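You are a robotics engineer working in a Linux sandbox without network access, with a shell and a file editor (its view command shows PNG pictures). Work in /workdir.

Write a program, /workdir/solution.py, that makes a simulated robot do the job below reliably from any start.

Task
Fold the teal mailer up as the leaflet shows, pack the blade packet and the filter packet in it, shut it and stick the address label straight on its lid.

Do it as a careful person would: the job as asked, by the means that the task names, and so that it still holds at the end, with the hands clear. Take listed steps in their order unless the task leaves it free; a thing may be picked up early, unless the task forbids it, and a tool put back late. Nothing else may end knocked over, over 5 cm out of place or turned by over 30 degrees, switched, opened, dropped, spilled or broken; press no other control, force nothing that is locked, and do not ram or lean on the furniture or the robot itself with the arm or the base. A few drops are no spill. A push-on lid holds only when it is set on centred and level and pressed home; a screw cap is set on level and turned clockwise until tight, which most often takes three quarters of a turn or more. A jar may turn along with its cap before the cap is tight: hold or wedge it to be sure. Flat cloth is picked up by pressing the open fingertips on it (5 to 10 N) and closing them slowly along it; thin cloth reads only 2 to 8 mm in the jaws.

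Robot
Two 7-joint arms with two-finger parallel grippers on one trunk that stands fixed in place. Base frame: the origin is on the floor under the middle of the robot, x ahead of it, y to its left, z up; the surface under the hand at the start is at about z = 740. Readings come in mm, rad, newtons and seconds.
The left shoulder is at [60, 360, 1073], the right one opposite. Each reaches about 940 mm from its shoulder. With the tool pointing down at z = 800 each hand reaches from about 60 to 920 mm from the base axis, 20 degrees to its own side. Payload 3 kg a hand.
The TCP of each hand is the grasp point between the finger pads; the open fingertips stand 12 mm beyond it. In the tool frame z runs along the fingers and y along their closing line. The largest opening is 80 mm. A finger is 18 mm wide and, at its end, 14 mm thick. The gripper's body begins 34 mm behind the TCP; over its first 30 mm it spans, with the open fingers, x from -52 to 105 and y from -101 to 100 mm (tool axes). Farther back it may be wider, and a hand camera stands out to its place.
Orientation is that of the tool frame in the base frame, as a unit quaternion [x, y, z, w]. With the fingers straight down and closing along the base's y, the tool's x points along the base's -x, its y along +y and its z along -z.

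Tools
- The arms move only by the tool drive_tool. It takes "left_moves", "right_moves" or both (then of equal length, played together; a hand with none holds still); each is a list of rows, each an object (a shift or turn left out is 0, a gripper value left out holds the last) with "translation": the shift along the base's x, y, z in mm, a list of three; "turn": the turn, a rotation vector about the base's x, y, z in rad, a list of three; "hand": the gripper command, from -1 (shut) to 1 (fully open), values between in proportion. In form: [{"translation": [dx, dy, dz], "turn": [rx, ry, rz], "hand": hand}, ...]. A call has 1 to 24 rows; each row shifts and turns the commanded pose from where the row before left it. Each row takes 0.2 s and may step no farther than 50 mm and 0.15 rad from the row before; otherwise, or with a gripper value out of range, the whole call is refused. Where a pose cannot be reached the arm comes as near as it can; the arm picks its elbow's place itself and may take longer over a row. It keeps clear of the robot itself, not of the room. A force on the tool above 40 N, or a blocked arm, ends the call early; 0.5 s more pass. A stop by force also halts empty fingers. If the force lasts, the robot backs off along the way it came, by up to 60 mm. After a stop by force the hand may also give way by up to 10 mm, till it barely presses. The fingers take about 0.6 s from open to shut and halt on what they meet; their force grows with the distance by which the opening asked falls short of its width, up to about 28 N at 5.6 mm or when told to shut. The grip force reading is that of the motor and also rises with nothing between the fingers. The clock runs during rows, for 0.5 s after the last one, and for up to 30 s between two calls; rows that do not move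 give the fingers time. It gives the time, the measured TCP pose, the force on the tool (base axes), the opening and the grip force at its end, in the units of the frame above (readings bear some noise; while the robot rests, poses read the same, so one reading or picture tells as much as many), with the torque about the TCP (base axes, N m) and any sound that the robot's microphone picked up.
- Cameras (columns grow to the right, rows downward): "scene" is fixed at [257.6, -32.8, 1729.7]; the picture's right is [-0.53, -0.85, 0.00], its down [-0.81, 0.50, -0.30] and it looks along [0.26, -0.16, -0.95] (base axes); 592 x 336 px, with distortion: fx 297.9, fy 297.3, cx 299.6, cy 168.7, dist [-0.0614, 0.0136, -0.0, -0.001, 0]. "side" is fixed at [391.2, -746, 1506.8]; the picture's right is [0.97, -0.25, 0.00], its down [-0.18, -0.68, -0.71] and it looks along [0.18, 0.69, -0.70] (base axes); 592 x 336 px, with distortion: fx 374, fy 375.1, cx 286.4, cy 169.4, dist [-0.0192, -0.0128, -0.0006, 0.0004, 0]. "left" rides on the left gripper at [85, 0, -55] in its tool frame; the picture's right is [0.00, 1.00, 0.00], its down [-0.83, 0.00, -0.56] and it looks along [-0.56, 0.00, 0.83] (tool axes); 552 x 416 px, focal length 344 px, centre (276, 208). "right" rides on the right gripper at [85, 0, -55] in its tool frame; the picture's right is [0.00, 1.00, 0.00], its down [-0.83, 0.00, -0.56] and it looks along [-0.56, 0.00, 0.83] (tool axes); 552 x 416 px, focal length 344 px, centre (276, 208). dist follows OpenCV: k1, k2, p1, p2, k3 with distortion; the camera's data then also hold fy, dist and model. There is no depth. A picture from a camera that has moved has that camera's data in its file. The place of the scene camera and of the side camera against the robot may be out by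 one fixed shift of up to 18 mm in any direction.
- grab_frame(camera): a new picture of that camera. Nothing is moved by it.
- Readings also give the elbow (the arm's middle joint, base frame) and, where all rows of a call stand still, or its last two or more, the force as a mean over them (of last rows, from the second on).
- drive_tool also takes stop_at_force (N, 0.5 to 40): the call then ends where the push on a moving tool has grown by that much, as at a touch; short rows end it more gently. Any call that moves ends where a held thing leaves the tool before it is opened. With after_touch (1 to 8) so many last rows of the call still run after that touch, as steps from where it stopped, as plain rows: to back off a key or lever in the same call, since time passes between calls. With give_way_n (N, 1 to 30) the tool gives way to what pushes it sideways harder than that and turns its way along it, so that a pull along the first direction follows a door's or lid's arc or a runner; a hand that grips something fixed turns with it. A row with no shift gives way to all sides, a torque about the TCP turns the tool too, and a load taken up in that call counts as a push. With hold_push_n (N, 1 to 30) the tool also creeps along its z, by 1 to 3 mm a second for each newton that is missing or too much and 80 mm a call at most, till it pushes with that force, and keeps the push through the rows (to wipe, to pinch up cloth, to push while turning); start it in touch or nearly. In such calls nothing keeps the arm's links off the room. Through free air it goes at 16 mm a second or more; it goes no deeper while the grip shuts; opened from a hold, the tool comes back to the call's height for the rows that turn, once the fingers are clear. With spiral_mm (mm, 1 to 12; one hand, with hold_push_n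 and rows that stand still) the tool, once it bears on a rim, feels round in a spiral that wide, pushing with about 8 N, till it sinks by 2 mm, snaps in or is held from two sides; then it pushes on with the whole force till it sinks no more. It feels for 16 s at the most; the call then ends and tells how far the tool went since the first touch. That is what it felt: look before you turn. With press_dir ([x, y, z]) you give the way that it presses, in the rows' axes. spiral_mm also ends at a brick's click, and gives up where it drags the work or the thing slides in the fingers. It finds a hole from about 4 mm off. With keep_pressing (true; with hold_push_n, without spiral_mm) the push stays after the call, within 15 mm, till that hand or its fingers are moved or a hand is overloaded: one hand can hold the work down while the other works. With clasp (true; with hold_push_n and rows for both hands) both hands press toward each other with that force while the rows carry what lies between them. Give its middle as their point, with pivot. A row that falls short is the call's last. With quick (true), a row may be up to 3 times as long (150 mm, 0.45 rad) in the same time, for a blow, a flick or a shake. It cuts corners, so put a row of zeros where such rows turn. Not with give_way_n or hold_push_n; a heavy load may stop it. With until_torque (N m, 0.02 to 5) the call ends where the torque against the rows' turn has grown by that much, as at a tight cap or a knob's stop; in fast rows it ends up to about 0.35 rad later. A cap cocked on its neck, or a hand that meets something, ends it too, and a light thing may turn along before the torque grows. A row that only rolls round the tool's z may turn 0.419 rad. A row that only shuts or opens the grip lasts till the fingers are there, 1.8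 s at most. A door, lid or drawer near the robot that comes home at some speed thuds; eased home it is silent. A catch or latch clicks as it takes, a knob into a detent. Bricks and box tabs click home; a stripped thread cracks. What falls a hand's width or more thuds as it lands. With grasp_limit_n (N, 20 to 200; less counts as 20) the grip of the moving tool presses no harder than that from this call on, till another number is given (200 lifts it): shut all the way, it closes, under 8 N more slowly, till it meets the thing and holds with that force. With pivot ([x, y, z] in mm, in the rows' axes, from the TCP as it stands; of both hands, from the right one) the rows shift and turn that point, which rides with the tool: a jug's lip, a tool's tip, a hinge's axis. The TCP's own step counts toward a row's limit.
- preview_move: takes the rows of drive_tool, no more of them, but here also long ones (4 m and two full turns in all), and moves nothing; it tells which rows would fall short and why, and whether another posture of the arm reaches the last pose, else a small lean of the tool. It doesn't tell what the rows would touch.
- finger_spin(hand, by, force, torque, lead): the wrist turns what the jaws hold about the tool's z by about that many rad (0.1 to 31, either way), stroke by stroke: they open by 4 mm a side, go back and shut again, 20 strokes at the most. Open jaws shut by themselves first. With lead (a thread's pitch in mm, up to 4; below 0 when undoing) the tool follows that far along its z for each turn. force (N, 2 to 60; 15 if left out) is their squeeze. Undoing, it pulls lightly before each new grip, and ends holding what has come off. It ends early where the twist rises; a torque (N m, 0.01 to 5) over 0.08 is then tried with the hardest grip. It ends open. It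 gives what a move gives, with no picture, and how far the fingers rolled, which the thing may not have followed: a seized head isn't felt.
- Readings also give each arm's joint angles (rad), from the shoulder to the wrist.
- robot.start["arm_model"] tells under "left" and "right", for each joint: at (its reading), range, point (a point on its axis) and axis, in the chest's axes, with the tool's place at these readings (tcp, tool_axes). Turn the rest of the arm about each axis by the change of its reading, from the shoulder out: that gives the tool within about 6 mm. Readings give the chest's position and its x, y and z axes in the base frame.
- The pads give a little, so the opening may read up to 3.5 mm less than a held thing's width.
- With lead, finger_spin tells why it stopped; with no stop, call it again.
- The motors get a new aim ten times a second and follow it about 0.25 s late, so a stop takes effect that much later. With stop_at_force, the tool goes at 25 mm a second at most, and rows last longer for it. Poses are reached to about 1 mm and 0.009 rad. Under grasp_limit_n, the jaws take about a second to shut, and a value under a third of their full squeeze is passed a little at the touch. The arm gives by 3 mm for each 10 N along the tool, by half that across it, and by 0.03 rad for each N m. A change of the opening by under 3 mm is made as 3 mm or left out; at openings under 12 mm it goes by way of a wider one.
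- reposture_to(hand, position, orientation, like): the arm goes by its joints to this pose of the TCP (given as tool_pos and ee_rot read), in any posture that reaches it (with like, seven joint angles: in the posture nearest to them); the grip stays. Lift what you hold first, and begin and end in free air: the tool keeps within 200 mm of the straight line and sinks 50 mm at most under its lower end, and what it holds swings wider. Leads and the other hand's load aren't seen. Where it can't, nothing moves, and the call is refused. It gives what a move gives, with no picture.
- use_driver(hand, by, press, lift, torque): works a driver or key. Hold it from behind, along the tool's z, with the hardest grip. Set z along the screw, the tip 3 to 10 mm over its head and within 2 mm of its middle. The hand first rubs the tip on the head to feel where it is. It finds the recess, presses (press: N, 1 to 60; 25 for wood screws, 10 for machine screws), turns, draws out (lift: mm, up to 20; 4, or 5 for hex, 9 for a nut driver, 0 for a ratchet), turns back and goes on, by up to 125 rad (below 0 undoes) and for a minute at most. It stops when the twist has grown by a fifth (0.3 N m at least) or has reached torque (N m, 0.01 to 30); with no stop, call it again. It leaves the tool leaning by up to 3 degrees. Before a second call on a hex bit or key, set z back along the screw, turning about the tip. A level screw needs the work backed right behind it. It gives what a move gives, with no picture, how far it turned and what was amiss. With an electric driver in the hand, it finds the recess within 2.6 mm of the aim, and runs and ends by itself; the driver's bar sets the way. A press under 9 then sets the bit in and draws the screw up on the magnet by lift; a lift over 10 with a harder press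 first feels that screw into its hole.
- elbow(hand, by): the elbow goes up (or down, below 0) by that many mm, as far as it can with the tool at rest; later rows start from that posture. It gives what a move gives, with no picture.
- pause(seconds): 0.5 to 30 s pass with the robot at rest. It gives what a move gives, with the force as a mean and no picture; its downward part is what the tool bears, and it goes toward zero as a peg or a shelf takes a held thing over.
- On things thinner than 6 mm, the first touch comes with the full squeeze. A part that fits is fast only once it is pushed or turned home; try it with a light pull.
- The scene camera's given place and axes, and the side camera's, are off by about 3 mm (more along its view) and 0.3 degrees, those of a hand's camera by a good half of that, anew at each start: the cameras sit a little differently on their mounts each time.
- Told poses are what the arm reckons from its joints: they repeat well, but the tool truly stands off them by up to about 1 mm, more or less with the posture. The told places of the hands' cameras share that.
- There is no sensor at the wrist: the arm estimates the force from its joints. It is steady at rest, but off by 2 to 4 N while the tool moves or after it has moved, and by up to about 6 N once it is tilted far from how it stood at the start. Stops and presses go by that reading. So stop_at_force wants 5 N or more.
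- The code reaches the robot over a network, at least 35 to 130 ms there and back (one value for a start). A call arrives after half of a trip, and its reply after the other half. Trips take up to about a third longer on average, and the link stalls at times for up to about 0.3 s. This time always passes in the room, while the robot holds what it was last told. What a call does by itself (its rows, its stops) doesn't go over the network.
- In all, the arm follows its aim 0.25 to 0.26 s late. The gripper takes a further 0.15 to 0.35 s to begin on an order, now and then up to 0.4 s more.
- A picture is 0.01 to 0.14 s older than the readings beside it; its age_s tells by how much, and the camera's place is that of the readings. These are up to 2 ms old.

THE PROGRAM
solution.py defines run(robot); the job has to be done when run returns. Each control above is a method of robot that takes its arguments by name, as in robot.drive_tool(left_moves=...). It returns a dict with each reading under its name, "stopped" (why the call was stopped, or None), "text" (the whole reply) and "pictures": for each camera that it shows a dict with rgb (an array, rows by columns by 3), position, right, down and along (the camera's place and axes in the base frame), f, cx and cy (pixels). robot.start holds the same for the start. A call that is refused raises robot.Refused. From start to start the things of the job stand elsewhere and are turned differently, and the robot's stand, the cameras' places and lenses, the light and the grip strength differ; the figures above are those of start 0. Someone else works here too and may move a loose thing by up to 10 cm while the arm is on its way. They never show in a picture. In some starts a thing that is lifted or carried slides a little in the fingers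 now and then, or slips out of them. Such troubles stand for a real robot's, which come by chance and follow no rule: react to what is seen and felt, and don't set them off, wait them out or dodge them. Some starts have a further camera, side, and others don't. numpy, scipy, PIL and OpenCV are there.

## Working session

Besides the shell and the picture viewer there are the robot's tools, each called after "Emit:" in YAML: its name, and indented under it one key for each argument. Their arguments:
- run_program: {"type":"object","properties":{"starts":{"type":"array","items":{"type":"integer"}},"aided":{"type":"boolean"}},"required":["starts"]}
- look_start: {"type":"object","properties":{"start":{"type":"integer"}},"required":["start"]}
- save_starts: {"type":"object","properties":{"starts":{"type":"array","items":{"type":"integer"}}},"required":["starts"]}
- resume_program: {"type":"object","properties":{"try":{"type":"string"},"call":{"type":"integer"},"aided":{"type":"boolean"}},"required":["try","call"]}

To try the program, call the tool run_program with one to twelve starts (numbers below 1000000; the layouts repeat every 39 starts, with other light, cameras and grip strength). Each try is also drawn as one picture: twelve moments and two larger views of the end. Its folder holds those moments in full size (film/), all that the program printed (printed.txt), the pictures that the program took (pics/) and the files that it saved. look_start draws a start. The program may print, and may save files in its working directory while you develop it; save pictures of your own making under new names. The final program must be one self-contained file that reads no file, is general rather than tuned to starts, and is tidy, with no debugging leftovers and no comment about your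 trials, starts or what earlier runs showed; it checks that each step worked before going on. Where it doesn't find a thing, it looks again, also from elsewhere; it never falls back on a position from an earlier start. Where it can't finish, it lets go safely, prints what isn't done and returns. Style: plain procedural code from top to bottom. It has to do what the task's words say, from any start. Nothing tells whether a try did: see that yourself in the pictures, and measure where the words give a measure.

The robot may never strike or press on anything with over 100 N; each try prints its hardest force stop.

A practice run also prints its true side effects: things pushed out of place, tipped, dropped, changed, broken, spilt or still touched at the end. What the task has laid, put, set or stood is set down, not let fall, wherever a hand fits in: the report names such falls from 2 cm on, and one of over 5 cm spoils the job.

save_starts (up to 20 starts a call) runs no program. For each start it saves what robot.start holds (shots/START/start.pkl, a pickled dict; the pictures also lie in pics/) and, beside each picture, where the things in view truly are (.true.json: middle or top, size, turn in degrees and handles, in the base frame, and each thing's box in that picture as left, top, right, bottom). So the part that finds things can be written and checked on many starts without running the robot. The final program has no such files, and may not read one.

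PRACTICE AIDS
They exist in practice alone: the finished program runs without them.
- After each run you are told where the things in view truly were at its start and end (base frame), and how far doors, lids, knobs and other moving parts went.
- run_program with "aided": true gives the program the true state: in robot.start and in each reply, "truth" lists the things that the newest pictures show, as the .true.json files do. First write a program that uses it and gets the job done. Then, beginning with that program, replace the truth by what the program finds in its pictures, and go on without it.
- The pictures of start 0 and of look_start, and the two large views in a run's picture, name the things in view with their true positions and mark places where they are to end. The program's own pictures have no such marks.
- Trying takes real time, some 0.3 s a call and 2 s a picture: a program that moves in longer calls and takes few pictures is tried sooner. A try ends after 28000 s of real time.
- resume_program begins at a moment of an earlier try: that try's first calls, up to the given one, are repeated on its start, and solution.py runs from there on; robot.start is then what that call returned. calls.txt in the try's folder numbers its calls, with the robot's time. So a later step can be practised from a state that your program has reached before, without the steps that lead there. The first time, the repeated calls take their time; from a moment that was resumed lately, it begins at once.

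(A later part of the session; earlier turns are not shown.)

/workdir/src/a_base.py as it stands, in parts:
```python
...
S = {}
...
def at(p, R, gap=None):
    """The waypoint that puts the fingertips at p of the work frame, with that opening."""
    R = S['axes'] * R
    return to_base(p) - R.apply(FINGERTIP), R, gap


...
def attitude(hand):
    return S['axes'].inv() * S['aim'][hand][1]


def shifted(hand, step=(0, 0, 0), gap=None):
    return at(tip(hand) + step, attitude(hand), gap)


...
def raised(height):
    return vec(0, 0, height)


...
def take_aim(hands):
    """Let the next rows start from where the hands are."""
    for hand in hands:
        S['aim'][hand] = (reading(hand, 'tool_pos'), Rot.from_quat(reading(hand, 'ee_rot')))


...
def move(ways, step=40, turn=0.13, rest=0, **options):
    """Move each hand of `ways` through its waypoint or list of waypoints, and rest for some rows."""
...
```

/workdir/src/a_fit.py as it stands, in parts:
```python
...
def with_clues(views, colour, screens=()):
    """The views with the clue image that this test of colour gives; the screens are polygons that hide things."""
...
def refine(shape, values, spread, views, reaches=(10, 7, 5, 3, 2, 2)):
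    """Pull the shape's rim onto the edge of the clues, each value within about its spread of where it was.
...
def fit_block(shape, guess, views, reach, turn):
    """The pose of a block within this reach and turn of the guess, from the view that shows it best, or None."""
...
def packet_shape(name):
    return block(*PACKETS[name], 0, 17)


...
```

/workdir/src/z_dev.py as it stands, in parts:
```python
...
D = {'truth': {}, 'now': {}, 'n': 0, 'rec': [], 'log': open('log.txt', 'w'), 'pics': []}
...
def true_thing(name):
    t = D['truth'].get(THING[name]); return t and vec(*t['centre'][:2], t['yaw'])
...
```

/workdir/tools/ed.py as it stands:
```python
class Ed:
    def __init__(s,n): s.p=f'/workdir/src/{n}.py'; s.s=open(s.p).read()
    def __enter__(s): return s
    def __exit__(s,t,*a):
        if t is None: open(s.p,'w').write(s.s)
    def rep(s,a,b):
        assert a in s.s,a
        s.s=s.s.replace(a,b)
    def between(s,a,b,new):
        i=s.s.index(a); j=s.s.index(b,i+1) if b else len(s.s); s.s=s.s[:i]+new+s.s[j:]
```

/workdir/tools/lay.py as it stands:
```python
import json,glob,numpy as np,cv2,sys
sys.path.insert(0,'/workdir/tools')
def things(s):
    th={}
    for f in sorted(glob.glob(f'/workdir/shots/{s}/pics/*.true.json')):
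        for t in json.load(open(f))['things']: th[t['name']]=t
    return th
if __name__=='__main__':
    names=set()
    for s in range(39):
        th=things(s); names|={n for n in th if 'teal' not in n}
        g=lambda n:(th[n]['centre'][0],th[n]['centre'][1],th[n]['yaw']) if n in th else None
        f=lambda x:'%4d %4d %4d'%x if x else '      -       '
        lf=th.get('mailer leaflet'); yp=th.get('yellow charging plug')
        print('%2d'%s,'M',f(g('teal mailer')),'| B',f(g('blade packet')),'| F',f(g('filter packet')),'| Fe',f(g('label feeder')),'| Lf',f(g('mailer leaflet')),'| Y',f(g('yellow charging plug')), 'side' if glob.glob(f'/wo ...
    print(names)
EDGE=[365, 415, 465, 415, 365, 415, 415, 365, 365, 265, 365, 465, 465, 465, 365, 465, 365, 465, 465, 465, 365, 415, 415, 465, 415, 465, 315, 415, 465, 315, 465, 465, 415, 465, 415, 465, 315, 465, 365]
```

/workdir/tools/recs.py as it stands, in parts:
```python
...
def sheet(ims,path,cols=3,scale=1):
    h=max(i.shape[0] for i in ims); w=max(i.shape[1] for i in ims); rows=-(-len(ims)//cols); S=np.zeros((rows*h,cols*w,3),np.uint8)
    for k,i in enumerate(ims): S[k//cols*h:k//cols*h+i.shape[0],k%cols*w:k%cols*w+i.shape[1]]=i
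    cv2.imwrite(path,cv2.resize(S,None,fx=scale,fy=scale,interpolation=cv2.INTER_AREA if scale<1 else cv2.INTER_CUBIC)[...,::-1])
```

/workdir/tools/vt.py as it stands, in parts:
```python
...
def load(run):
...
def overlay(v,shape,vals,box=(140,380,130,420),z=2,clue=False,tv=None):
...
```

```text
truly, at the end (base frame, mm): teal mailer middle [599.0, -5.0, 742.0], turned -112.0 degrees; blade packet middle [544.0, 296.0, 748.0], turned 119.0 degrees; teal mailer inside top [602.0, -7.0, 743.0], turned -112.0 degrees; filter packet middle [817.0, 286.0, 748.0], turned 141.0 degrees; address label middle [736.0, -312.0, 815.0], turned -100.0 degrees; teal mailer left inner wall middle [668.0, 163.0, 742.0], turned to 0.4 degrees (shut 90.0, open 0.0); teal mailer left front ear middle [564.0, 126.0, 742.0], turned to 1.1 degrees (shut 90.0, open 0.0); teal mailer left wall top middle [655.0, 133.0, 742.0], turned to 0.7 degrees (shut 90.0, open 0.0); teal mailer right inner wall middle [530.0, -173.0, 742.0], turned to 0.0 degrees (shut 90.0, open 0.0); teal mailer left outer wall middle [643.0, 103.0, 742.0], turned to -0.0 degrees (shut 90.0, open 0.0); label feeder middle [781.0, -320.0, 777.0], turned -100.0 degrees; teal mailer right back ear middle [633.0, -137.0, 742.0], turned to 0.0 degrees (shut 90.0, open 0.0); teal mailer right wall top middle [542.0, -144.0, 742.0], turned to 0.0 degrees (shut 90.0, open 0.0); teal mailer right lid wing middle [714.0, -159.0, 742.0], turned to 0.7 degrees (shut 90.0, open 0.0); teal mailer right outer wall middle [554.0, -114.0, 742.0], turned to 0.1 degrees (shut 90.0, open 0.0); teal mailer left back ear middle [715.0, 64.0, 742.0], turned to 0.2 degrees (shut 90.0, open 0.0)
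truly, parts that move: teal mailer left front ear turns from 90 (shut) to 0 (open) degrees: -0 at the start, -0 to 1.3 on the way, 1.1 at the end; teal mailer left wall top turns from 90 (shut) to 0 (open) degrees: 0 at the start, 0 to 0.7 on the way, 0.7 at the end; teal mailer left inner wall turns from 90 (shut) to 0 (open) degrees: 0 at the start, 0 to 0.4 on the way, 0.4 at the end; teal mailer front wall turns from 90 (shut) to 0 (open) degrees: 0 at the start, 0 to 0.1 on the way, 0.1 at the end; teal mailer left outer wall turns from 90 (shut) to 0 (open) degrees: -0 at the start, -0 to 0.6 on the way, -0 at the end; teal mailer right inner wall turns from 90 (shut) to 0 (open) degrees: 0 at the start, 0 to 0 on the way, 0 at the end; teal mailer right wall top turns from 90 (shut) to 0 (open) degrees: 0 at the start, 0 to 0 on the way, 0 at the end; teal mailer right outer wall turns from 90 (shut) to 0 (open) degrees: -0 at the start, -0 to 0.1 on the way, 0.1 at the end

41 66s bring_over_e (603 47 -117) e(3 -0 -0) m0.72  
   ! 47 bring/push_flat:1069 stopped in row 2 (left hand): the force on the tool passed i 
Trouble with folding the front: stopped in row 2 (left hand): the force on the tool passed its limit at 40 N (the readings are from after the stop); the commanded pose is now the measured one
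   ! 48 withdraw/grip:305 stopped in row 1 (left hand): the force on the tool passed i 
While backing off: stopped in row 1 (left hand): the force on the tool passed its limit at 40 N (the readings are from after the stop); the commanded pose is now the measured one
54 84s ensure (614 52 -123)    
59 92s bring_over_e (616 52 -123) e(3 -1 -0) m0.71  
   ! 65 bring/push_flat:1069 stopped in row 8 (left hand): the force on the tool passed i 
Trouble with folding the front: stopped in row 8 (left hand): the force on the tool passed its limit at 40 N (the readings are from after the stop); the commanded pose is now the measured one
74 114s ensure (603 29 -126)    
79 122s bring_over_e (605 29 -127) e(3 -1 -0) m0.72  
   ! 85 bring/push_flat:1069 stopped in row 7 (right hand): the force on the tool passed  
Trouble with folding the front: stopped in row 7 (right hand): the force on the tool passed its limit at 40 N (the readings are from after the stop); the commanded pose is now the measured one
94 145s ensure (604 13 -123)    
99 153s bring_over_e (606 12 -123) e(3 -0 -0) m0.73  
   ! 105 bring/push_flat:1069 stopped in row 6 (right hand): the force on the tool passed  
Trouble with folding the front: stopped in row 6 (right hand): the force on the tool passed its limit at 40 N (the readings are from after the stop); the commanded pose is now the measured one
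   ! 106 withdraw/grip:305 stopped in row 1 (right hand): the force on the tool passed  
While backing off: stopped in row 1 (right hand): the force on the tool passed its limit at 40 N (the readings are from after the stop); the commanded pose is now the measured one
112 172s ensure (600 -5 -112)    
117 179s bring_over_e (601 -5 -112) e(3 0 -0) m0.70  
   ! 122 bring/push_flat:1066 stopped in row 3 (right hand): the force on the tool passed  
Trouble with folding the front: stopped in row 3 (right hand): the force on the tool passed its limit at 40 N (the readings are from after the stop); the commanded pose is now the measured one
131 200s ensure (599 -5 -112)    
Stopped (gave up on folding the front). Not done: folding the mailer, packing it, shutting it, labelling it.

start 172: the program ran to its end; ended at 213 s after 133 calls; force stops 6, the hardest at 40 N; side effects: none; picture: runs/062_start172/film.png
truly, at the start (base frame, mm): teal mailer middle [513.0, -56.0, 741.0], turned -61.0 degrees; blade packet middle [462.0, 234.0, 748.0], turned 164.0 degrees; teal mailer inside top [517.0, -54.0, 743.0], turned -61.0 degrees; filter packet middle [585.0, 253.0, 748.0], turned -19.0 degrees; address label middle [609.0, -414.0, 815.0], turned -80.0 degrees; teal mailer right inner wall middle [601.0, -215.0, 741.0], turned to 0.0 degrees (shut 90.0, open 0.0); yellow charging plug middle [624.0, 331.0, 746.0], turned -90.0 degrees; label feeder middle [654.0, -406.0, 777.0], turned -80.0 degrees; teal mailer right wall top middle [586.0, -187.0, 741.0], turned to 0.0 degrees (shut 90.0, open 0.0); teal mailer right outer wall middle [570.0, -159.0, 741.0], turned to -0.0 degrees (shut 90.0, open 0.0); yellow charging plug middle [624.0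, 379.0, 746.0], turned -90.0 degrees; teal mailer left lid wing middle [610.0, 110.0, 741.0], turned to 0.0 degrees (shut 90.0, open 0.0); teal mailer right back ear middle [637.0, -111.0, 741.0], turned to 0.0 degrees (shut 90.0, open 0.0); teal mailer right front ear middle [494.0, -191.0, 741.0], turned to -0.0 degrees (shut 90.0, open 0.0); mailer leaflet middle [879.0, -90.0, 885.0], turned -90.0 degrees; red charging lead middle [503.0, 355.0, 743.0]
truly, at the end (base frame, mm): teal mailer middle [404.0, -68.0, 742.0], turned -83.0 degrees; blade packet middle [462.0, 234.0, 748.0], turned 164.0 degrees; teal mailer inside top [408.0, -68.0, 743.0], turned -83.0 degrees; filter packet middle [585.0, 253.0, 748.0], turned -19.0 degrees; address label middle [609.0, -414.0, 815.0], turned -80.0 degrees; teal mailer right inner wall middle [426.0, -249.0, 742.0], turned to 0.2 degrees (shut 90.0, open 0.0); teal mailer right wall top middle [422.0, -217.0, 742.0], turned to 0.1 degrees (shut 90.0, open 0.0); teal mailer left inner wall middle [382.0, 112.0, 744.0], turned to 1.2 degrees (shut 90.0, open 0.0); teal mailer left wall top middle [386.0, 81.0, 742.0], turned to 1.2 degrees (shut 90.0, open 0.0); teal mailer right outer wall middle [418.0, -185.0, 742.0], turned to -0.1 degrees (shut 90.0, open 0.0); teal mailer left back ear middle [472.0, 49.0, 742.0], turned to 1.2 degrees (shut 90.0, open 0.0); teal mailer right back ear middle [498.0, -166.0, 742.0], turned to 0.1 degrees (shut 90.0, open 0.0); teal mailer left outer wall middle [390.0, 48.0, 742.0], turned to 0.7 degrees (shut 90.0, open 0.0); teal mailer left lid wing middle [556.0, 49.0, 742.0], turned to 1.2 degrees (shut 90.0, open 0.0); label feeder middle [654.0, -406.0, 777.0], turned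 -80.0 degrees; teal mailer right front ear middle [336.0, -186.0, 742.0], turned to -0.1 degrees (shut 90.0, open 0.0)
truly, parts that move: teal mailer right inner wall turns from 90 (shut) to 0 (open) degrees: 0 at the start, -0.2 to 0.2 on the way, 0.2 at the end; teal mailer right wall top turns from 90 (shut) to 0 (open) degrees: 0 at the start, -0.3 to 0.2 on the way, 0.1 at the end; teal mailer right outer wall turns from 90 (shut) to 0 (open) degrees: -0 at the start, -0.1 to 0.4 on the way, -0.1 at the end; teal mailer left lid wing turns from 90 (shut) to 0 (open) degrees: 0 at the start, 0 to 1.2 on the way, 1.2 at the end; teal mailer right back ear turns from 90 (shut) to 0 (open) degrees: 0 at the start, 0 to 0.3 on the way, 0.1 at the end; teal mailer right front ear turns from 90 (shut) to 0 (open) degrees: -0 at the start, -0.1 to 0.3 on the way, -0.1 at the end; teal mailer left back ear turns from 90 (shut) to 0 (open) degrees: 0 at the start, 0 to 1.2 on the way, 1.2 at the end; teal mailer left inner wall turns from 90 (shut) to 0 (open) degrees: 0 at the start, 0 to 1.2 on the way, 1.2 at the end
11 17s edge 362 [511. -56. -61.] e(-2 -0 0) mount [0.1 2.4] [2.9 3.1]
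16 28s run (511 -56 -61)    
21 36s bring_over_e (512 -56 -61)    
   ! 26 bring/push_flat:1066 stopped in row 3 (left hand): the force on the tool passed i 
Trouble with folding the front: stopped in row 3 (left hand): the force on the tool passed its limit at 40 N (the readings are from after the stop); the commanded pose is now the measured one
35 57s ensure (510 -58 -60)    
40 64s bring_over_e (512 -58 -60)    
   ! 45 bring/push_flat:1066 stopped in row 3 (left hand): the force on the tool passed i 
Trouble with folding the front: stopped in row 3 (left hand): the force on the tool passed its limit at 40 N (the readings are from after the stop); the commanded pose is now the measured one
55 92s ensure (475 -63 -70)    
60 99s bring_over_e (476 -63 -70)    
   ! 64 push_flat/skim:1036 stopped in row 1 (right hand): the force on the tool passed  
Trouble with folding the front: stopped in row 1 (right hand): the force on the tool passed its limit at 40 N (the readings are from after the stop); the commanded pose is now the measured one
74 121s ensure (466 -72 -68)    
79 128s bring_over_e (467 -72 -68)  m0.74  
   ! 84 bring/push_flat:1066 stopped in row 3 (left hand): the force on the tool passed i 
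Trouble with folding the front: stopped in row 3 (left hand): the force on the tool passed its limit at 40 N (the readings are from after the stop); the commanded pose is now the measured one
93 149s ensure (466 -72 -68)    
98 156s bring_over_e (467 -71 -68)    
   ! 103 bring/push_flat:1066 stopped in row 3 (left hand): the force on the tool passed i 
Trouble with folding the front: stopped in row 3 (left hand): the force on the tool passed its limit at 40 N (the readings are from after the stop); the commanded pose is now the measured one
113 184s ensure (424 -72 -78)    
118 190s bring_over_e (426 -72 -78)    
   ! 123 bring/push_flat:1066 stopped in row 3 (left hand): the force on the tool passed i 
Trouble with folding the front: stopped in row 3 (left hand): the force on the tool passed its limit at 40 N (the readings are from after the stop); the commanded pose is now the measured one
133 213s ensure (402 -68 -83)    
Stopped (gave up on folding the front). Not done: folding the mailer, packing it, shutting it, labelling it.

start 173: the program ran to its end; ended at 236 s after 144 calls; force stops 7, the hardest at 40 N; side effects: none; picture: runs/062_start173/film.png
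truly, at the start (base frame, mm): teal mailer middle [600.0, -6.0, 741.0], turned -71.0 degrees; blade packet middle [593.0, 240.0, 748.0], turned -169.0 degrees; teal mailer inside top [604.0, -5.0, 743.0], turned -71.0 degrees; filter packet middle [721.0, 315.0, 748.0], turned -168.0 degrees; address label middle [675.0, -330.0, 815.0], turned -61.0 degrees; teal mailer right front ear middle [558.0, -135.0, 741.0], turned to -0.0 degrees (shut 90.0, open 0.0); red charging lead middle [603.0, 455.0, 743.0]; teal mailer left inner wall middle [541.0, 166.0, 741.0], turned to 0.0 degrees (shut 90.0, open 0.0); yellow charging plug middle [724.0, 431.0, 746.0], turned -90.0 degrees; teal mailer front wall middle [522.0, -33.0, 741.0], turned to 0.0 degrees (shut 90.0, open 0.0); teal mailer right outer wall middle [638.0, -117.0, 741.0], turned to -0.0 degrees (shut 90.0, open 0.0); teal mailer left wall top middle [551.0, 136.0, 741.0], turned to 0.0 degrees (shut 90.0, open 0.0); teal mailer right wall top middle [649.0, -148.0, 741.0], turned to 0.0 degrees (shut 90.0, open 0.0); teal mailer left back ear middle [642.0, 123.0, 741.0], turned to 0.0 degrees (shut 90.0, open 0.0); yellow charging plug middle [724.0, 479.0, 746.0], turned -90.0 degrees; teal mailer right inner wall middle [659.0, -178.0, 741.0], turned to 0.0 degrees (shut 90.0, open 0.0)
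truly, at the end (base frame, mm): teal mailer middle [576.0, 20.0, 742.0], turned -78.0 degrees; blade packet middle [542.0, 286.0, 748.0], turned 180.0 degrees; teal mailer inside top [580.0, 21.0, 743.0], turned -78.0 degrees; filter packet middle [721.0, 315.0, 748.0], turned -168.0 degrees; address label middle [675.0, -330.0, 815.0], turned -61.0 degrees; label feeder middle [715.0, -308.0, 777.0], turned -61.0 degrees; teal mailer right inner wall middle [613.0, -157.0, 742.0], turned to 0.0 degrees (shut 90.0, open 0.0); teal mailer left inner wall middle [539.0, 198.0, 742.0], turned to 0.0 degrees (shut 90.0, open 0.0); teal mailer right wall top middle [607.0, -126.0, 742.0], turned to 0.0 degrees (shut 90.0, open 0.0); teal mailer left wall top middle [546.0, 167.0, 742.0], turned to 0.0 degrees (shut 90.0, open 0.0); teal mailer left back ear middle [634.0, 143.0, 742.0], turned to 0.0 degrees (shut 90.0, open 0.0); teal mailer left outer wall middle [552.0, 135.0, 742.0], turned to -0.0 degrees (shut 90.0, open 0.0); teal mailer right outer wall middle [600.0, -95.0, 742.0], turned to -0.0 degrees (shut 90.0, open 0.0); teal mailer right front ear middle [518.0, -103.0, 742.0], turned to 0.1 degrees (shut 90.0, open 0.0); teal mailer left lid wing middle [718.0, 150.0, 742.0], turned to 0.5 degrees (shut 90.0, open 0.0); teal mailer right back ear middle [678.0, -69.0, 742.0], turned to -0.0 degrees (shut 90.0, open 0.0)
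truly, parts that move: teal mailer right front ear turns from 90 (shut) to 0 (open) degrees: -0 at the start, -0 to 0.1 on the way, 0.1 at the end; teal mailer left inner wall turns from 90 (shut) to 0 (open) degrees: 0 at the start, 0 to 0 on the way, 0 at the end; teal mailer front wall turns from 90 (shut) to 0 (open) degrees: 0 at the start, 0 to 0 on the way, 0 at the end; teal mailer right outer wall turns from 90 (shut) to 0 (open) degrees: -0 at the start, -0 to -0 on the way, -0 at the end; teal mailer left wall top turns from 90 (shut) to 0 (open) degrees: 0 at the start, 0 to 0 on the way, 0 at the end; teal mailer right wall top turns from 90 (shut) to 0 (open) degrees: 0 at the start, 0 to 0 on the way, 0 at the end; teal mailer left back ear turns from 90 (shut) to 0 (open) degrees: 0 at the start, 0 to 0 on the way, 0 at the end; teal mailer right inner wall turns from 90 (shut) to 0 (open) degrees: 0 at the start, 0 to 0 on the way, 0 at the end
4 -71)  m0.57  
   ! 42 bring/push_flat:1066 stopped in row 3 (left hand): the force on the tool passed i 
Trouble with folding the front: stopped in row 3 (left hand): the force on the tool passed its limit at 40 N (the readings are from after the stop); the commanded pose is now the measured one
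51 86s ensure (599 -6 -71)    
56 94s bring_over_e (598 -5 -71)  m0.64  
   ! 61 bring/push_flat:1066 stopped in row 2 (left hand): the force on the tool passed i 
Trouble with folding the front: stopped in row 2 (left hand): the force on the tool passed its limit at 40 N (the readings are from after the stop); the commanded pose is now the measured one
70 116s ensure (599 -6 -71)    
75 124s bring_over_e (598 -5 -71)  m0.61  
   ! 79 push_flat/skim:1036 stopped in row 1 (left hand): the force on the tool passed i 
Trouble with folding the front: stopped in row 1 (left hand): the force on the tool passed its limit at 40 N (the readings are from after the stop); the commanded pose is now the measured one
88 146s ensure (599 -6 -71)    
93 153s bring_over_e (598 -5 -71)  m0.57  
   ! 98 bring/push_flat:1066 stopped in row 3 (left hand): the force on the tool passed i 
Trouble with folding the front: stopped in row 3 (left hand): the force on the tool passed its limit at 40 N (the readings are from after the stop); the commanded pose is now the measured one
107 176s ensure (598 -9 -70)    
112 185s bring_over_e (597 -7 -71)  m0.64  
   ! 117 bring/push_flat:1066 stopped in row 3 (left hand): the force on the tool passed i 
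Trouble with folding the front: stopped in row 3 (left hand): the force on the tool passed its limit at 40 N (the readings are from after the stop); the commanded pose is now the measured one
   ! 118 withdraw/grip:305 stopped in row 1 (left hand): the force on the tool passed i 
While backing off: stopped in row 1 (left hand): the force on the tool passed its limit at 40 N (the readings are from after the stop); the commanded pose is now the measured one
124 204s ensure (603 3 -76)    
129 211s bring_over_e (602 4 -76)  m0.65  
   ! 135 bring/push_flat:1069 stopped in row 8 (left hand): the force on the tool passed i 
Trouble with folding the front: stopped in row 8 (left hand): the force on the tool passed its limit at 40 N (the readings are from after the stop); the commanded pose is now the measured one
144 235s ensure (575 20 -78)    
Stopped (gave up on folding the front). Not done: folding the mailer, packing it, shutting it, labelling it.
```

```bash
cd /workdir; for r in 062_start172:22:27 062_start161:38:42 062_start162:54:57 062_start169:54:59; do IFS=: read a b c <<<$r; tools/L $a $b $c 150; echo; done; grep -h "skim" runs/059*/log.txt | sed 's/ q[-0-9.,]*//g' | cut -c1-130 | head -24
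```

```text
22 39s bring/push_flat:1064 | l(-132 125 3) F(-1 3 -0) g0.0 | r(132 125 4) F(1 1 1) g0.0 | box(1 1) y-61 z1 t0 |  
23 42s push_flat/skim:1030 | l(-132 125 1) F(-2 3 6) g0.0 | r(132 124 0) F(2 -3 9) g0.0 | box(1 1) y-61 z1 t0 |  
24 42s push_flat/skim:1035 | l(-132 125 1) F(-0 3 -1) g0.0 | r(132 124 2) F(1 -1 1) g0.0 | box(1 1) y-61 z1 t0 |  
25 43s push_flat/skim:1036 | l(-132 125 0) F(-2 2 3) g0.0 | r(132 125 0) F(1 -3 5) g0.0 | box(1 1) y-61 z1 t0 |  
26 45s bring/push_flat:1066 | l(-126 122 0) F(-1 1 -0) g0.3 | r(126 123 1) F(1 -1 0) g0.0 | box(2 -0) y-60 z2 t0 |  stopped in row 3 (left hand): the 
27 46s fold_mailer/withdraw:376 | r(126 123 80) F(1 -1 0) g0.0 | box(2 -1) y-60 z2 t0 |  

38 64s bring/push_flat:1064 | l(-132 125 4) F(1 -2 -2) g0.0 | r(132 125 3) F(0 1 -2) g0.0 | box(-1 -1) y-83 z1 t0 |  
39 66s push_flat/skim:1030 | l(-132 125 0) F(-0 -4 5) g0.0 | r(132 125 0) F(1 -2 5) g0.0 | box(-1 -1) y-83 z1 t0 |  
40 67s push_flat/skim:1035 | l(-132 125 1) F(1 -2 -2) g0.0 | r(132 125 1) F(-0 0 -1) g0.0 | box(-1 -1) y-83 z1 t0 |  
41 68s push_flat/skim:1036 | l(-132 125 0) F(1 -3 1) g0.0 | r(132 125 0) F(1 -0 2) g0.0 | box(-1 -1) y-83 z1 t0 |  
42 69s bring/push_flat:1066 | l(-126 123 0) F(0 -1 -1) g0.0 | r(127 123 0) F(1 -1 -0) g10.0 | box(-1 -1) y-83 z1 t0 |  stopped in row 3 (right hand): 

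54 82s bring/push_flat:1064 | l(133 125 4) F(0 1 2) g0.0 | r(-132 125 4) F(-1 1 1) g0.0 | box(-1 0) y68 z1 t0 |  
55 84s push_flat/skim:1030 | l(132 125 0) F(1 4 10) g0.0 | r(-133 125 0) F(-2 1 7) g0.0 | box(-1 0) y68 z1 t0 |  
56 85s push_flat/skim:1035 | l(132 125 1) F(-0 1 2) g0.0 | r(-133 125 2) F(-1 1 0) g0.0 | box(-1 0) y68 z1 t0 |  
57 86s push_flat/skim:1036 | l(132 125 0) F(-1 1 2) g0.0 | r(-133 125 0) F(-0 1 2) g0.0 | box(-1 0) y68 z1 t0 |  stopped in row 1 (right hand): the fo

54 90s bring/push_flat:1064 | l(-132 125 3) F(-1 0 0) g0.0 | r(132 124 4) F(-0 2 -1) g0.0 | box(1 1) y-69 z1 t0 |  
55 92s push_flat/skim:1030 | l(-132 125 0) F(-4 -2 7) g0.0 | r(132 125 0) F(1 -1 6) g0.0 | box(1 1) y-69 z1 t0 |  
56 93s push_flat/skim:1035 | l(-132 125 1) F(-0 0 0) g0.0 | r(132 125 1) F(0 2 0) g0.0 | box(1 1) y-69 z1 t0 |  
57 94s push_flat/skim:1036 | l(-132 125 0) F(-1 -1 4) g0.0 | r(133 125 0) F(0 1 3) g0.0 | box(1 1) y-69 z1 t0 |  
58 95s bring/push_flat:1066 | l(-123 122 0) F(-5 3 4) g0.0 | r(123 122 0) F(5 2 4) g0.0 | box(1 0) y-69 z1 t0 |  
59 96s bring/push_flat:1069 | l(-116 119 0) F(0 1 0) g0.3 | r(124 120 0) F(-0 2 -0) g0.0 | box(6 -4) y-69 z2 t0 |  stopped in row 3 (left hand): the f

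55 88s push_flat/skim:1029 | l(-132 124 1) F(-0 -1 2) g0.0 | r(132 125 1) F(-0 -0 -1) g0.0 | box(0 1) y-100 z1 t0 |  stopped in ro
71 111s push_flat/skim:1029 | l(-132 125 0) F(0 -1 0) g0.0 | r(132 124 0) F(-0 0 0) g0.0 | box(0 1) y-100 z1 t0 |  stopped in row 
87 135s push_flat/skim:1029 | l(-132 124 0) F(-1 -2 6) g0.0 | r(132 125 0) F(1 -1 5) g0.0 | box(0 1) y-100 z1 t0 |  
88 136s push_flat/skim:1033 | l(-132 124 3) F(-2 -1 -1) g0.0 | r(132 125 2) F(0 -1 -1) g0.0 | box(0 1) y-100 z1 t0 |  
89 136s push_flat/skim:1034 | l(-132 124 2) F(-2 -1 -0) g0.0 | r(132 125 2) F(0 -1 -1) g0.0 | box(0 1) y-100 z1 t0 |  
68 112s push_flat/skim:1029 | l(-132 125 0) F(-2 -1 5) g0.0 | r(132 125 0) F(-0 -0 3) g0.0 | box(1 1) y-70 z1 t0 |  
69 113s push_flat/skim:1033 | l(-132 125 2) F(-1 -0 -1) g0.0 | r(132 124 2) F(-0 0 -0) g0.0 | box(1 1) y-70 z1 t0 |  
70 114s push_flat/skim:1034 | l(-132 125 2) F(-1 -0 -1) g0.0 | r(132 124 1) F(-1 -0 -0) g0.0 | box(1 1) y-70 z1 t0 |  
61 100s nudge_from_feeder/skim:1029 | r(153 72 5) F(3 3 6) g0.0 | box(1 1) y-85 z1 t0 |  
62 101s nudge_from_feeder/skim:1033 | r(153 71 7) F(-1 3 -1) g0.0 | box(1 1) y-85 z1 t0 |  
63 102s nudge_from_feeder/skim:1034 | r(153 72 7) F(-1 3 -1) g0.0 | box(1 1) y-85 z1 t0 |  
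78 124s nudge_from_feeder/skim:1029 | r(152 72 5) F(2 1 5) g0.0 | box(1 1) y-82 z2 t0 |  
79 124s nudge_from_feeder/skim:1033 | r(152 71 7) F(-1 3 -2) g0.0 | box(1 1) y-82 z2 t0 |  
80 125s nudge_from_feeder/skim:1034 | r(152 71 7) F(-1 3 -2) g0.0 | box(1 1) y-82 z2 t0 |  
95 146s push_flat/skim:1029 | l(-133 125 0) F(0 -1 5) g0.0 | r(133 125 1) F(1 1 5) g0.0 | box(1 1) y-80 z2 t0 |  
96 147s push_flat/skim:1033 | l(-133 125 3) F(1 0 0) g0.0 | r(133 125 3) F(-0 -0 0) g0.0 | box(1 1) y-80 z2 t0 |  
97 148s push_flat/skim:1034 | l(-133 125 1) F(1 -0 1) g0.0 | r(133 125 3) F(0 0 0) g0.0 | box(1 1) y-80 z2 t0 |  
39 64s push_flat/skim:1029 | l(132 125 0) F(2 1 5) g0.0 | r(-133 125 1) F(-1 2 4) g0.0 | box(-0 2) y66 z1 t0 |  
40 65s push_flat/skim:1033 | l(132 125 2) F(2 -0 0) g0.0 | r(-133 125 3) F(1 1 -0) g0.0 | box(-0 2) y66 z1 t0 |  
41 66s push_flat/skim:1034 | l(132 125 2) F(2 -0 0) g0.0 | r(-133 125 2) F(0 1 0) g0.0 | box(-0 2) y66 z1 t0 |  
39 61s nudge_from_feeder/skim:1029 | r(152 72 5) F(0 -0 2) g0.0 | box(0 -1) y-88 z1 t0 |  
40 62s nudge_from_feeder/skim:1033 | r(152 72 8) F(0 1 0) g0.0 | box(0 -1) y-88 z1 t0 |  
41 63s nudge_from_feeder/skim:1034 | r(152 72 6) F(0 0 1) g0.0 | box(0 -1) y-88 z1 t0 |  
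56 86s push_flat/skim:1029 | l(-132 125 -0) F(-2 -3 7) g0.0 | r(133 125 1) F(1 -1 4) g0.0 | box(0 -1) y-86 z2 t0 |  
```

```bash
cd /workdir; PYTHONPATH=tools python - <<'E'
from ed import Ed
with Ed('c_steps') as e:
    e.rep("""    take_aim(hands)
    if max(map(height, hands)) > 2.2:""","""    take_aim(hands)
    S['pressing'].update(hands)
    if max(map(height, hands)) > 2.2:""")
    e.rep("move({hand: shifted(hand, raised(4)) for hand in hands}, rest=1)","move({hand: shifted(hand, raised(5)) for hand in hands}, rest=1)")
    e.rep("move({hand: at(level[hand], attitude(hand)) for hand in hands})","move({hand: at(level[hand], attitude(hand)) for hand in hands}, step=0.8)")
E
cat src/a_fit.py; cat tools/vt.py tools/t_packets.py tools/recs.py
```

```text
# ---------------------------------------------------------------- fitting shapes to pictures
# A shape is a function of its parameters (x, y, yaw, ...) and of a view that gives flat polygons in the base
# frame. It is fitted to views that carry a 'clue' image: +1 where the colour is the thing's, -1 where it is not.

def project(view, points):
    d = points - view['position']
    flat = np.stack([d @ view['right'], d @ view['down']], -1) / np.maximum(d @ view['along'], 1)[..., None]
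    return flat * view['f'] + (view['cx'] - 0.5, view['cy'] - 0.5)


def sample(image, pixels):
    pixels = pixels.astype(np.float32)
    return cv2.remap(image, pixels[..., 0], pixels[..., 1], cv2.INTER_LINEAR)


def filled(size, outlines):
    mask = np.zeros(size[:2], np.uint8)
    for outline in outlines:
        cv2.fillPoly(mask, [np.round(np.clip(outline, -9000, 9000) * 16).astype(np.int32)], 1, shift=4)
    return mask


def past_fingers(view):
    """1 where a hand's camera sees past its own fingers, else 0."""
    camera = {**view, 'position': CAMERA_PLACE, 'right': vec(0, 1, 0), 'down': vec(-0.83, 0, -0.56),
              'along': vec(-0.56, 0, 0.83)}
    rings = [[(x, view['gap'] / 2 + y, z) for x in (-wide, wide) for y in (-3, thick)]
             for z, wide, thick in ((13, 9, 15), (-6, 11, 17), (-34, 13, 30))]
    pieces = [project(camera, np.array(rings[i] + rings[i + 1]) * (1, s, 1)) for i in (0, 1) for s in (1, -1)]
    return 1.0 - filled(view['rgb'].shape, [cv2.convexHull(piece.astype(np.float32)) for piece in pieces])


def across_view(view, shift):
    return shift[0] * view['right'] + shift[1] * view['down']


def remounted(view):
    """The view set right for its camera's mount, whose error is taken as half a shift and half a turn."""
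    half = S['mount'][view['hand']] / 2
    cx, cy = (view['cx'], view['cy']) + half * view['f'] / 450
    return {**view, 'position': view['position'] - across_view(view, half), 'cx': cx, 'cy': cy}


def with_clues(views, colour, screens=()):
    """The views with the clue image that this test of colour gives; the screens are polygons that hide things."""
    marked = []
    for view in views:
        smooth = cv2.GaussianBlur(view['rgb'].astype(np.float32), (0, 0), 0.6)
        clue = np.clip(colour(*(smooth * view['balance']).transpose(2, 0, 1)), -1, 1)
        view = remounted(view)
        seen = np.float32(past_fingers(view) > filled(clue.shape, [project(view, screen) for screen in screens]))
        marked.append({**view, 'seen': seen, 'clue': clue.astype(np.float32) * seen})
    return marked


def plan(image, view, xs, ys, height):
    """An image laid out on a level grid at this height over the table; rows go along y."""
    x, y = np.meshgrid(xs, ys)
    return sample(image, project(view, np.dstack([x, y, np.full(x.shape, TABLE + height)])))


def search(shape, guess, views, reach, yaws, height, cell=3):
    """The pose within reach of the guess at which the shape best covers the clues, with none just round it."""
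    radius = np.ceil(np.linalg.norm(np.vstack(shape(guess, views[0]))[:, :2] - guess[:2], axis=1).max() / cell + 12)
    steps = np.arange(-radius - reach // cell, radius + reach // cell + 1) * cell
    plans = [plan(view['clue'], view, guess[0] + steps, guess[1] + steps, height) for view in views]
    best = (-np.inf, guess)
    for yaw in yaws:
        turned, total = vec(*guess[:2], yaw, *guess[3:]), 0
        for view, clues in zip(views, plans):
            eye = view['position']
            cast = [eye + (p - eye) * (eye[2] - TABLE - height) / (eye[2] - p[:, 2:]) for p in shape(turned, view)]
            inside = filled([int(2 * radius + 1)] * 2, [(p[:, :2] - guess[:2]) / cell + radius for p in cast])
            pattern = 1.5 * inside - 0.5 * cv2.dilate(inside, np.ones((7, 7), np.uint8))
            total += cv2.matchTemplate(clues, pattern.astype(np.float32), cv2.TM_CCORR)
        _, score, _, place = cv2.minMaxLoc(total)
        if score > best[0]:
            best = (score, vec(*(guess[:2] + (vec(*place) - reach // cell) * cell), *turned[2:]))
    return best[1]


def cover(shape, values, views):
    """The sum of the clues that the shape covers."""
    masks = [filled(view['clue'].shape, [project(view, p) for p in shape(values, view)]) for view in views]
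    return sum(cv2.mean(view['clue'], mask)[0] * cv2.countNonZero(mask) for view, mask in zip(views, masks))


def rim_points(polygons, view, reach):
    """Points on the polygons' rim that are in sight for this reach: their shares of the corners, and their normals."""
    outlines = [project(view, p) for p in polygons]
    pixels, starts = np.vstack(outlines), np.cumsum([0] + [len(p) for p in polygons])
    following = np.concatenate([np.roll(np.arange(a, b), -1) for a, b in zip(starts, starts[1:])])
    sense = np.repeat([np.sign(cv2.contourArea(o.astype(np.float32), True)) for o in outlines], np.diff(starts))
    runs = pixels[following] - pixels
    lengths = np.linalg.norm(runs, axis=1) + 1e-6
    counts = np.ceil(np.minimum(lengths, 600) / 4).astype(int)
    edge, share = np.repeat(np.arange(len(runs)), counts), np.concatenate([(np.arange(n) + 0.5) / n for n in counts])
    corners = np.eye(len(pixels))
    shares = corners[edge] * (1 - share[:, None]) + corners[following[edge]] * share[:, None]
    normals = (runs[:, ::-1] * (1, -1) * (sense / lengths)[:, None])[edge]
    probes = (shares @ pixels)[:, None] + vec(2, -reach - 2, reach + 2)[:, None] * normals[:, None]
    outside = sample(np.float32(filled(view['seen'].shape, outlines)), probes)[:, 0] < 0.4
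    on_rim = outside & (sample(view['seen'], probes).min(1) > 0.99)
    return shares[on_rim], normals[on_rim]


def edge_steps(view, spots, normals, reach):
    """How far out along its normal the clue drops most sharply at each spot, and how sharply (0 to 1)."""
    offsets = np.arange(-reach - 2, reach + 2.1, 0.5)
    probes = spots[:, None] + offsets[:, None] * normals[:, None]
    drop = cv2.filter2D(sample(view['clue'], probes), -1, vec(1, 1, 1, 1, 0, -2, -2, 0, 0)[None] / 8)
    drop, offsets = np.maximum(drop, 0)[:, 4:-4], offsets[4:-4]
    peak = offsets[(drop * (1 - 0.3 * np.abs(offsets) / reach)).argmax(1)]
    near = drop ** 3 * (np.abs(offsets - peak[:, None]) <= 1.5) + 1e-9
    return near @ offsets / near.sum(1), drop.max(1)


def refine(shape, values, spread, views, reaches=(10, 7, 5, 3, 2, 2)):
    """Pull the shape's rim onto the edge of the clues, each value within about its spread of where it was.

    Gives the values and the share of the rim that has found such an edge."""
    start, spread = values, vec(*spread, 0.7)
    for reach in reaches:
        rows, misses, weights = [], [], []
        for view in views:
            shares, normals = rim_points(shape(values, view), view, reach)
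            if len(shares) == 0:
                continue
            spots, *nudged = [shares @ project(view, np.vstack(shape(values + nudge, view)))
                              for nudge in np.eye(len(values) + 1, len(values), -1) * 0.1]
            miss, sharpness = edge_steps(view, spots, normals, reach)
            rows += list(np.c_[((nudged - spots) * normals).sum(2).T / 0.1, np.ones(len(spots))])
            misses += list(miss)
            weights += list(sharpness ** 2)
        if len(rows) < 12:
            return values, 0
        rows, misses, step = np.array(rows), np.array(misses), np.zeros(len(spread))
        for scale in (reach, reach / 2, reach / 3):
            trusted = rows.T * weights / (1 + ((misses - rows @ step) / scale) ** 2) / 2
            step = np.linalg.solve(trusted @ rows + np.diag(spread ** -2),
                                   trusted @ misses + vec(*(start - values), 0) / spread ** 2)
        values = values + step[:-1]
    return values, np.mean((np.array(weights) > 0.15) & (np.abs(misses - rows @ step) < 1.5))


# ---------------------------------------------------------------- the things' shapes and colours

def teal(r, g, b):
    level = np.maximum(g, b)
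    return (np.minimum(g, b) - r - 0.22 * level) / (0.22 * level + 5)


def neutral(r, g, b):
    return np.minimum((b - 0.81 * r) / (0.09 * r + 2), (r - 0.8 * g) / (0.1 * g + 2))


def label_white(r, g, b):
    paper = cv2.morphologyEx(np.minimum(r, b), cv2.MORPH_CLOSE, np.ones((5, 5), np.uint8))
    return np.minimum(neutral(r, g, b), (paper - 105) / 40)


def white_or_green(r, g, b):
    return np.maximum(np.minimum(neutral(r, g, b), (g - 30) / 20), (g - np.maximum(1.2 * r, 1.8 * b)) / (0.15 * g + 5))


def orange(r, g, b):
    return np.minimum.reduce([(r - 1.98 * g + b) / (0.08 * r + 4), (r - g - 8) / 12, (g - 0.24 * r) / (0.08 * r + 2)])


def dark(r, g, b):
    return np.minimum((85 - np.maximum(r, g)) / 25, neutral(r + 2, g + 2, b + 2))


def wood(r, g, b):
    return np.minimum.reduce([(0.83 * r - b) / 8, (b - 0.42 * r) / 8, (g - 0.72 * r) / 8, (1.03 * r - g) / 8])


def block(length, width, foot, top):
    """The shape of a box at a pose; with no height, it is a sheet."""
    def shape(pose, view):
        outline = placed(pose, rectangle(-length / 2, length / 2, -width / 2, width / 2))
        low, high = (np.c_[outline, np.full(4, TABLE + z)] for z in (foot, top))
        return [high] + [np.array([high[i - 1], high[i], low[i], low[i - 1]]) for i in range(4 * (top > foot))]
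    return shape


def fit_block(shape, guess, views, reach, turn):
    """The pose of a block within this reach and turn of the guess, from the view that shows it best, or None."""
    fits = []
    for view in views:
        top = shape(guess, view)[0][0, 2] - TABLE
        pose = search(shape, guess, [view], reach, guess[2] + np.arange(-turn, turn + 1, 6), top, 2)
        pose, match = refine(shape, pose, [20, 20, 20], [view], (6, 4, 3, 2))
        a, b, c, d = shape(pose, view)[0]
        inner = project(view, np.linspace(np.linspace(a, b, 14), np.linspace(d, c, 14), 14)[1:-1, 1:-1])
        seen, filling = sample(view['seen'], inner).mean(), sample(view['clue'], inner).mean()
        fits.append((match * min(1, seen / 0.75) * (filling > 0.15), pose))
    match, pose = max(fits, key=lambda fit: fit[0])
    S['match'] = match
    return pose if match > 0.55 else None


def packet_shape(name):
    return block(*PACKETS[name], 0, 17)


def mailer_shape(values, view):
    """The face of each panel that is turned to the camera; the values are the pose and then the folds."""
    turn, faces = about_z(values[2]).as_matrix(), []
    for name, (R, t) in panel_frames(dict(zip(FOLDS, values[3:]))).items():
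        R, t = turn @ R, turn @ t + (values[0], values[1], TABLE)
        lift = R[:, 2] * CARD / 2 * np.clip((view['position'] - t) @ R[:, 2] / 10, -1, 1)
        faces.append(t + lift + np.array(PANELS[name][3]) @ R[:, :2].T)
    return faces


def swings():
    """The ways in which the mailer's panels may have moved: which folds go together, and the first one's range."""
    ways = [({'back': 1, 'lid': -1}, 0, 92), ({'front': 1}, 0, 112), ({'lid': 1}, -96, 93), ({'tuck': 1}, 0, 125)]
    for s in (1, -1):
        ways += [({('outer', s): 1, ('top', s): 1, ('inner', s): 1}, 0, 91), ({('outer', s): 1}, 0, 91),
                 ({('inner', s): 1}, 0, 91), ({('wing', s): 1}, 0, 110),
                 ({('front ear', s): 1}, -42, 110), ({('back ear', s): 1}, -12, 110)]
    return ways


def locked(folds, s):
    outer, top, inner = (folds[name, s] for name in ('outer', 'top', 'inner'))
    return outer > 80 and outer + top + inner > 250


def cut_edge_clue(name, values, views):
    """How well the top of an ear or a wing lies along a line of brown cut card."""
    if name[0] not in ('front ear', 'back ear', 'wing'):
        return 0
    R, t = panel_frames(dict(zip(FOLDS, values[3:])))[name]
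    top = np.vstack([np.linspace(*PANELS[name][3][i:i + 2], 12) for i in (3, 4)])
    points = about_z(values[2]).apply(t + top @ R[:, :2].T) + (values[0], values[1], TABLE)
    return 8 * sum(sample(view['lines'], project(view, points)[None]).sum() for view in views)


def best_folds(values, views, moving):
    """Try each swing of the moving panels through its range, and take it where that fits clearly better."""
    for way, low, high in swings():
        first = next(iter(way))
        if set(way) <= set(moving):
            changes = np.arange(low, high, 4) - values[3 + FOLDS.index(first)]
            changes = np.r_[0, changes[np.abs(changes) > 18]]
            trials = values + changes[:, None] * vec(0, 0, 0, *[way.get(name, 0) for name in FOLDS])
            scores = [cover(mailer_shape, trial, views) + cut_edge_clue(first, trial, views) for trial in trials]
            values = trials[np.argmax(scores - 150 * (changes != 0))]
    return values


def leeway(values, moving):
    """How far the pose and each fold may be from these values; the lid and loose walls have most."""
    folds = dict(zip(FOLDS, values[3:]))
    loose = {'lid'} if locked(folds, 1) or locked(folds, -1) else {'lid', 'back', 'front'}
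    return [20, 20, 10] + [4 if name in loose and abs(folds[name]) > 5 else 1.5 if name in moving else 0.05
                           for name in FOLDS]


def fit_mailer(pose, folds, hoped, views, reach, turn):
    """The mailer's pose and folds in these views, or None if it is not within this reach and turn of the pose."""
    views = with_clues(views, teal)
    for view in views:
        view['lines'] = -cv2.erode(view['clue'], np.ones((3, 3), np.uint8))
    fits = []
    for guess in [folds | hoped] + [folds] * bool(hoped):
        values = vec(*pose, *[guess[name] for name in FOLDS])
        values = search(mailer_shape, values, views, reach, pose[2] + np.arange(-turn, turn + 1, 5), 10)
        for _ in range(2 * bool(hoped)):
            values, _ = refine(mailer_shape, values, leeway(values, hoped), views, (6, 4, 2))
            values = best_folds(values, views, hoped)
        values, match = refine(mailer_shape, values, leeway(values, hoped), views)
        score = cover(mailer_shape, values, views) + sum(cut_edge_clue(name, values, views) for name in hoped)
        fits.append((score - 150 * len(fits), match, values))
    _, match, values = max(fits, key=lambda fit: fit[0])
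    S['match'] = match
    if match > 0.45:
        return vec(*values[:2], wrap(values[2])), dict(zip(FOLDS, values[3:]))
"""offline harness: loads the dev program without running it"""
import sys,os,pickle,time; sys.path.insert(0,'/workdir/tools')
from recs import *
os.makedirs('/tmp/vt',exist_ok=True); os.chdir('/tmp/vt')
src=''.join(open(f'/workdir/src/{n}.py').read() for n in ('a_base','a_fit','b_vision','c_steps','d_run'))
exec(compile(src,'sol','exec'),globals())
real={k:v for k,v in globals().items() if k.startswith('read_') or k in ('call','label_on_lid','balance_colours')}
exec(compile(open('/workdir/src/z_dev.py').read(),'dev','exec'),globals())
globals().update(real)
from lay import EDGE
S.update(pose={},balance=dict.fromkeys(HANDS,np.float32([1,1,1])),mount=dict.fromkeys(HANDS,vec(0,0)))
FULL=['055_start0','055_start31','055_start26','055_start33','054_start23']
SURV=[f'056_start{k}' for k in (48,68,75,77,74,69,53,41,50,58,61,64)]
def load(run):
    R=recs(run); k=int(run.split('start')[1])%39
    for r in R:
        r['true edge']=EDGE[k]; S['edge']=EDGE[k]
        if r['kind']=='table': del S['edge']
        for i,v in enumerate(r['views']):
            v.setdefault('gap',80 if r['kind']=='packet' else 0)
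            v.setdefault('hand',{'packet':'left','label':'right','held':'left'}.get(r['kind'],HANDS[i%2]))
            v['balance']=colour_balance(v)
    return R
def truth_of(r):
    D['truth']=r['truth']; return true_pose(r['now']),{**dict.fromkeys(PANELS,0.0),**true_folds(r['truth'])}
def overlay(v,shape,vals,box=(140,380,130,420),z=2,clue=False,tv=None):
    im=np.dstack([np.uint8(127+127*v['clue'])]*3) if clue else np.uint8(255*(v['rgb']/255)**0.7)
    im=cv2.resize(im,None,fx=z,fy=z,interpolation=cv2.INTER_CUBIC)
    for val,col in ((tv,(0,255,0)),(vals,(255,0,255))):
        if val is None: continue
        P=shape(val,v); sh,n=rim_points(P,v,2)
        for p in sh@project(v,np.vstack(P)): cv2.circle(im,tuple(np.round((p+.5)*z-.5).astype(int).tolist()),1,col,-1)
    return im[box[0]*z:box[1]*z,box[2]*z:box[3]*z]
exec(open('/workdir/tools/vt.py').read())
cv2.setNumThreads(1); M=[]
for run in sys.argv[1:]:
    R=load(run); read_blank(R[0]['views'])
    for r in R:
        if r['kind']!='packet': continue
        D['truth']=r['truth']; n=r['name']; t=true_thing(n)
        if 'S' in r: S.update(r['S']); guess,reach=r['guess'],r['reach']
        else: S['pose']['mailer'],S['folds']=r['pose']['mailer'],r['folds']; guess,reach=t+(30,-20,30),110
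        try:
            read_packet(n,r['views'],guess,reach); p=S['pose'][n]; M.append(S['match'])
            if S['match']<0.72 or t is not None and np.abs(wrap(p-t,180)).max()>4: print(run,r['n'],n,off(p,t,180),'%.2f'%S['match'])
        except Trouble: print(run,r['n'],n,'unseen %.2f'%S['match'])
print(len(M),np.percentile(M,[0,10,50]))
import pickle,cv2,numpy as np,sys
def recs(run):
    out=[]
    with open(f'/workdir/runs/{run}/rec.pkl','rb') as f:
        while True:
            try: r=pickle.load(f)
            except EOFError: break
            for v in r['views']: v['rgb']=cv2.imdecode(v['rgb'],1)
            r['run']=run; out.append(r)
    return out
def sheet(ims,path,cols=3,scale=1):
    h=max(i.shape[0] for i in ims); w=max(i.shape[1] for i in ims); rows=-(-len(ims)//cols); S=np.zeros((rows*h,cols*w,3),np.uint8)
    for k,i in enumerate(ims): S[k//cols*h:k//cols*h+i.shape[0],k%cols*w:k%cols*w+i.shape[1]]=i
    cv2.imwrite(path,cv2.resize(S,None,fx=scale,fy=scale,interpolation=cv2.INTER_AREA if scale<1 else cv2.INTER_CUBIC)[...,::-1])
```

```bash
cd /workdir; cat > /tmp/v.py <<'E'
exec(open('/workdir/tools/vt.py').read())
ims=[]
for run,ns in (('062_start156',(11,)),('062_start163',(45,))):
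    R=load(run)
    for r in R:
        if r['kind']=='packet' and r['name']=='blade' and r['n'] in ns:
            S.update(r['S']); D['truth']=r['truth']
            for v in with_clues(r['views'],white_or_green):
                t=true_thing('blade'); sh=packet_shape('blade')
                p=fit_block(sh,r['guess'],[v],r['reach'],90); print(run,r['n'],p,S['match'],refine(sh,t,[20,20,20],[v],(6,4,3,2)))
                ims+=[overlay(v,sh,p,(0,416,0,552),1,False,t),overlay(v,sh,p,(0,416,0,552),1,True,t)]
sheet(ims,'/tmp/o.png',2)
E
OMP_NUM_THREADS=1 python /tmp/v.py; head -30 runs/062_start163/printed.txt | cut -c1-150; grep -h -E "^[0-9]+ [0-9]+s (blade|filter)" runs/062_start1{61,62,64,66,67,69,71,72,73}/printed.txt
```

```text
062_start156 11 [7.75881014e+02 2.58108985e+02 3.86726430e-01] 0.6428571428571429 (array([492.04921991, 112.8123759 ,  93.71473886]), np.float64(0.9565217391304348))
062_start156 11 [7.77757975e+02 2.58158746e+02 2.91539634e-01] 0.61 (array([490.62236667, 111.43115337,  93.98637905]), np.float64(0.7849462365591398))
062_start163 45 [7.42871932e+02 2.50986081e+02 5.60101673e-01] 0.5597014925373134 (array([696.18720491, 199.35783178, 137.15348006]), np.float64(0.5154639175257731))
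11 18s edge 364 [ 492. -181.  -78.] e(-1 -1 -0) mount [ 1.4 -1. ] [-1.9  1.9]
16 28s blade [743. 250.   0.] e(45 52 43) m0.56
19 35s blade [698. 199. -43.] e(0 1 -0) m0.96
24 42s blade [743. 249.   0.] e(45 51 43) m0.60
27 47s blade unseen m0.52
29 49s blade [698. 199. -43.] e(0 1 -0) m0.97
Trouble with making room by the blade packet: the blade packet does not lie still
37 60s ensure (491 -180 -78)    
37 60s blade unseen m0.52
Trying from elsewhere: the blade packet is not to be seen
40 67s blade [698. 203. -43.] e(0 5 -0) m0.95
45 76s blade [743. 251.   1.] e(45 53 44) m0.56
48 81s blade unseen m0.52
50 82s blade [698. 198. -43.] e(0 0 -0) m0.99
55 89s blade [743. 252.   1.] e(45 54 44) m0.57
58 94s blade [698. 199. -43.] e(-0 1 -0) m0.99
Trouble with making room by the blade packet: the blade packet does not lie still
66 103s ensure (491 -180 -78)    
66 103s blade [699. 205. -48.] e(1 7 -5) m0.57
71 110s blade [743. 252.   1.] e(45 54 44) m0.58
74 116s blade unseen m0.22
   ! 75 come_over/travel:1383 stopped in row 4 (left hand): the force on the tool passed i 
Trouble with making room by the blade packet: stopped in row 4 (left hand): the force on the tool passed its limit at 40 N (the readings are from afte
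83 127s ensure (491 -180 -78)    
83 127s blade [698. 205. -46.] e(0 7 -3) m0.63
88 135s blade [743. 252.   0.] e(45 54 43) m0.61
91 141s blade unseen m0.22
93 143s blade [698. 199. -43.] e(0 1 0) m1.00
98 151s blade [742. 252.   1.] e(44 54 44) m0.58
101 155s blade [697. 196. -43.] e(-1 -2 -0) m0.90
16 28s blade unseen m0.52
26 41s blade [643. 279. -33.] e(4 5 0) m0.60
```

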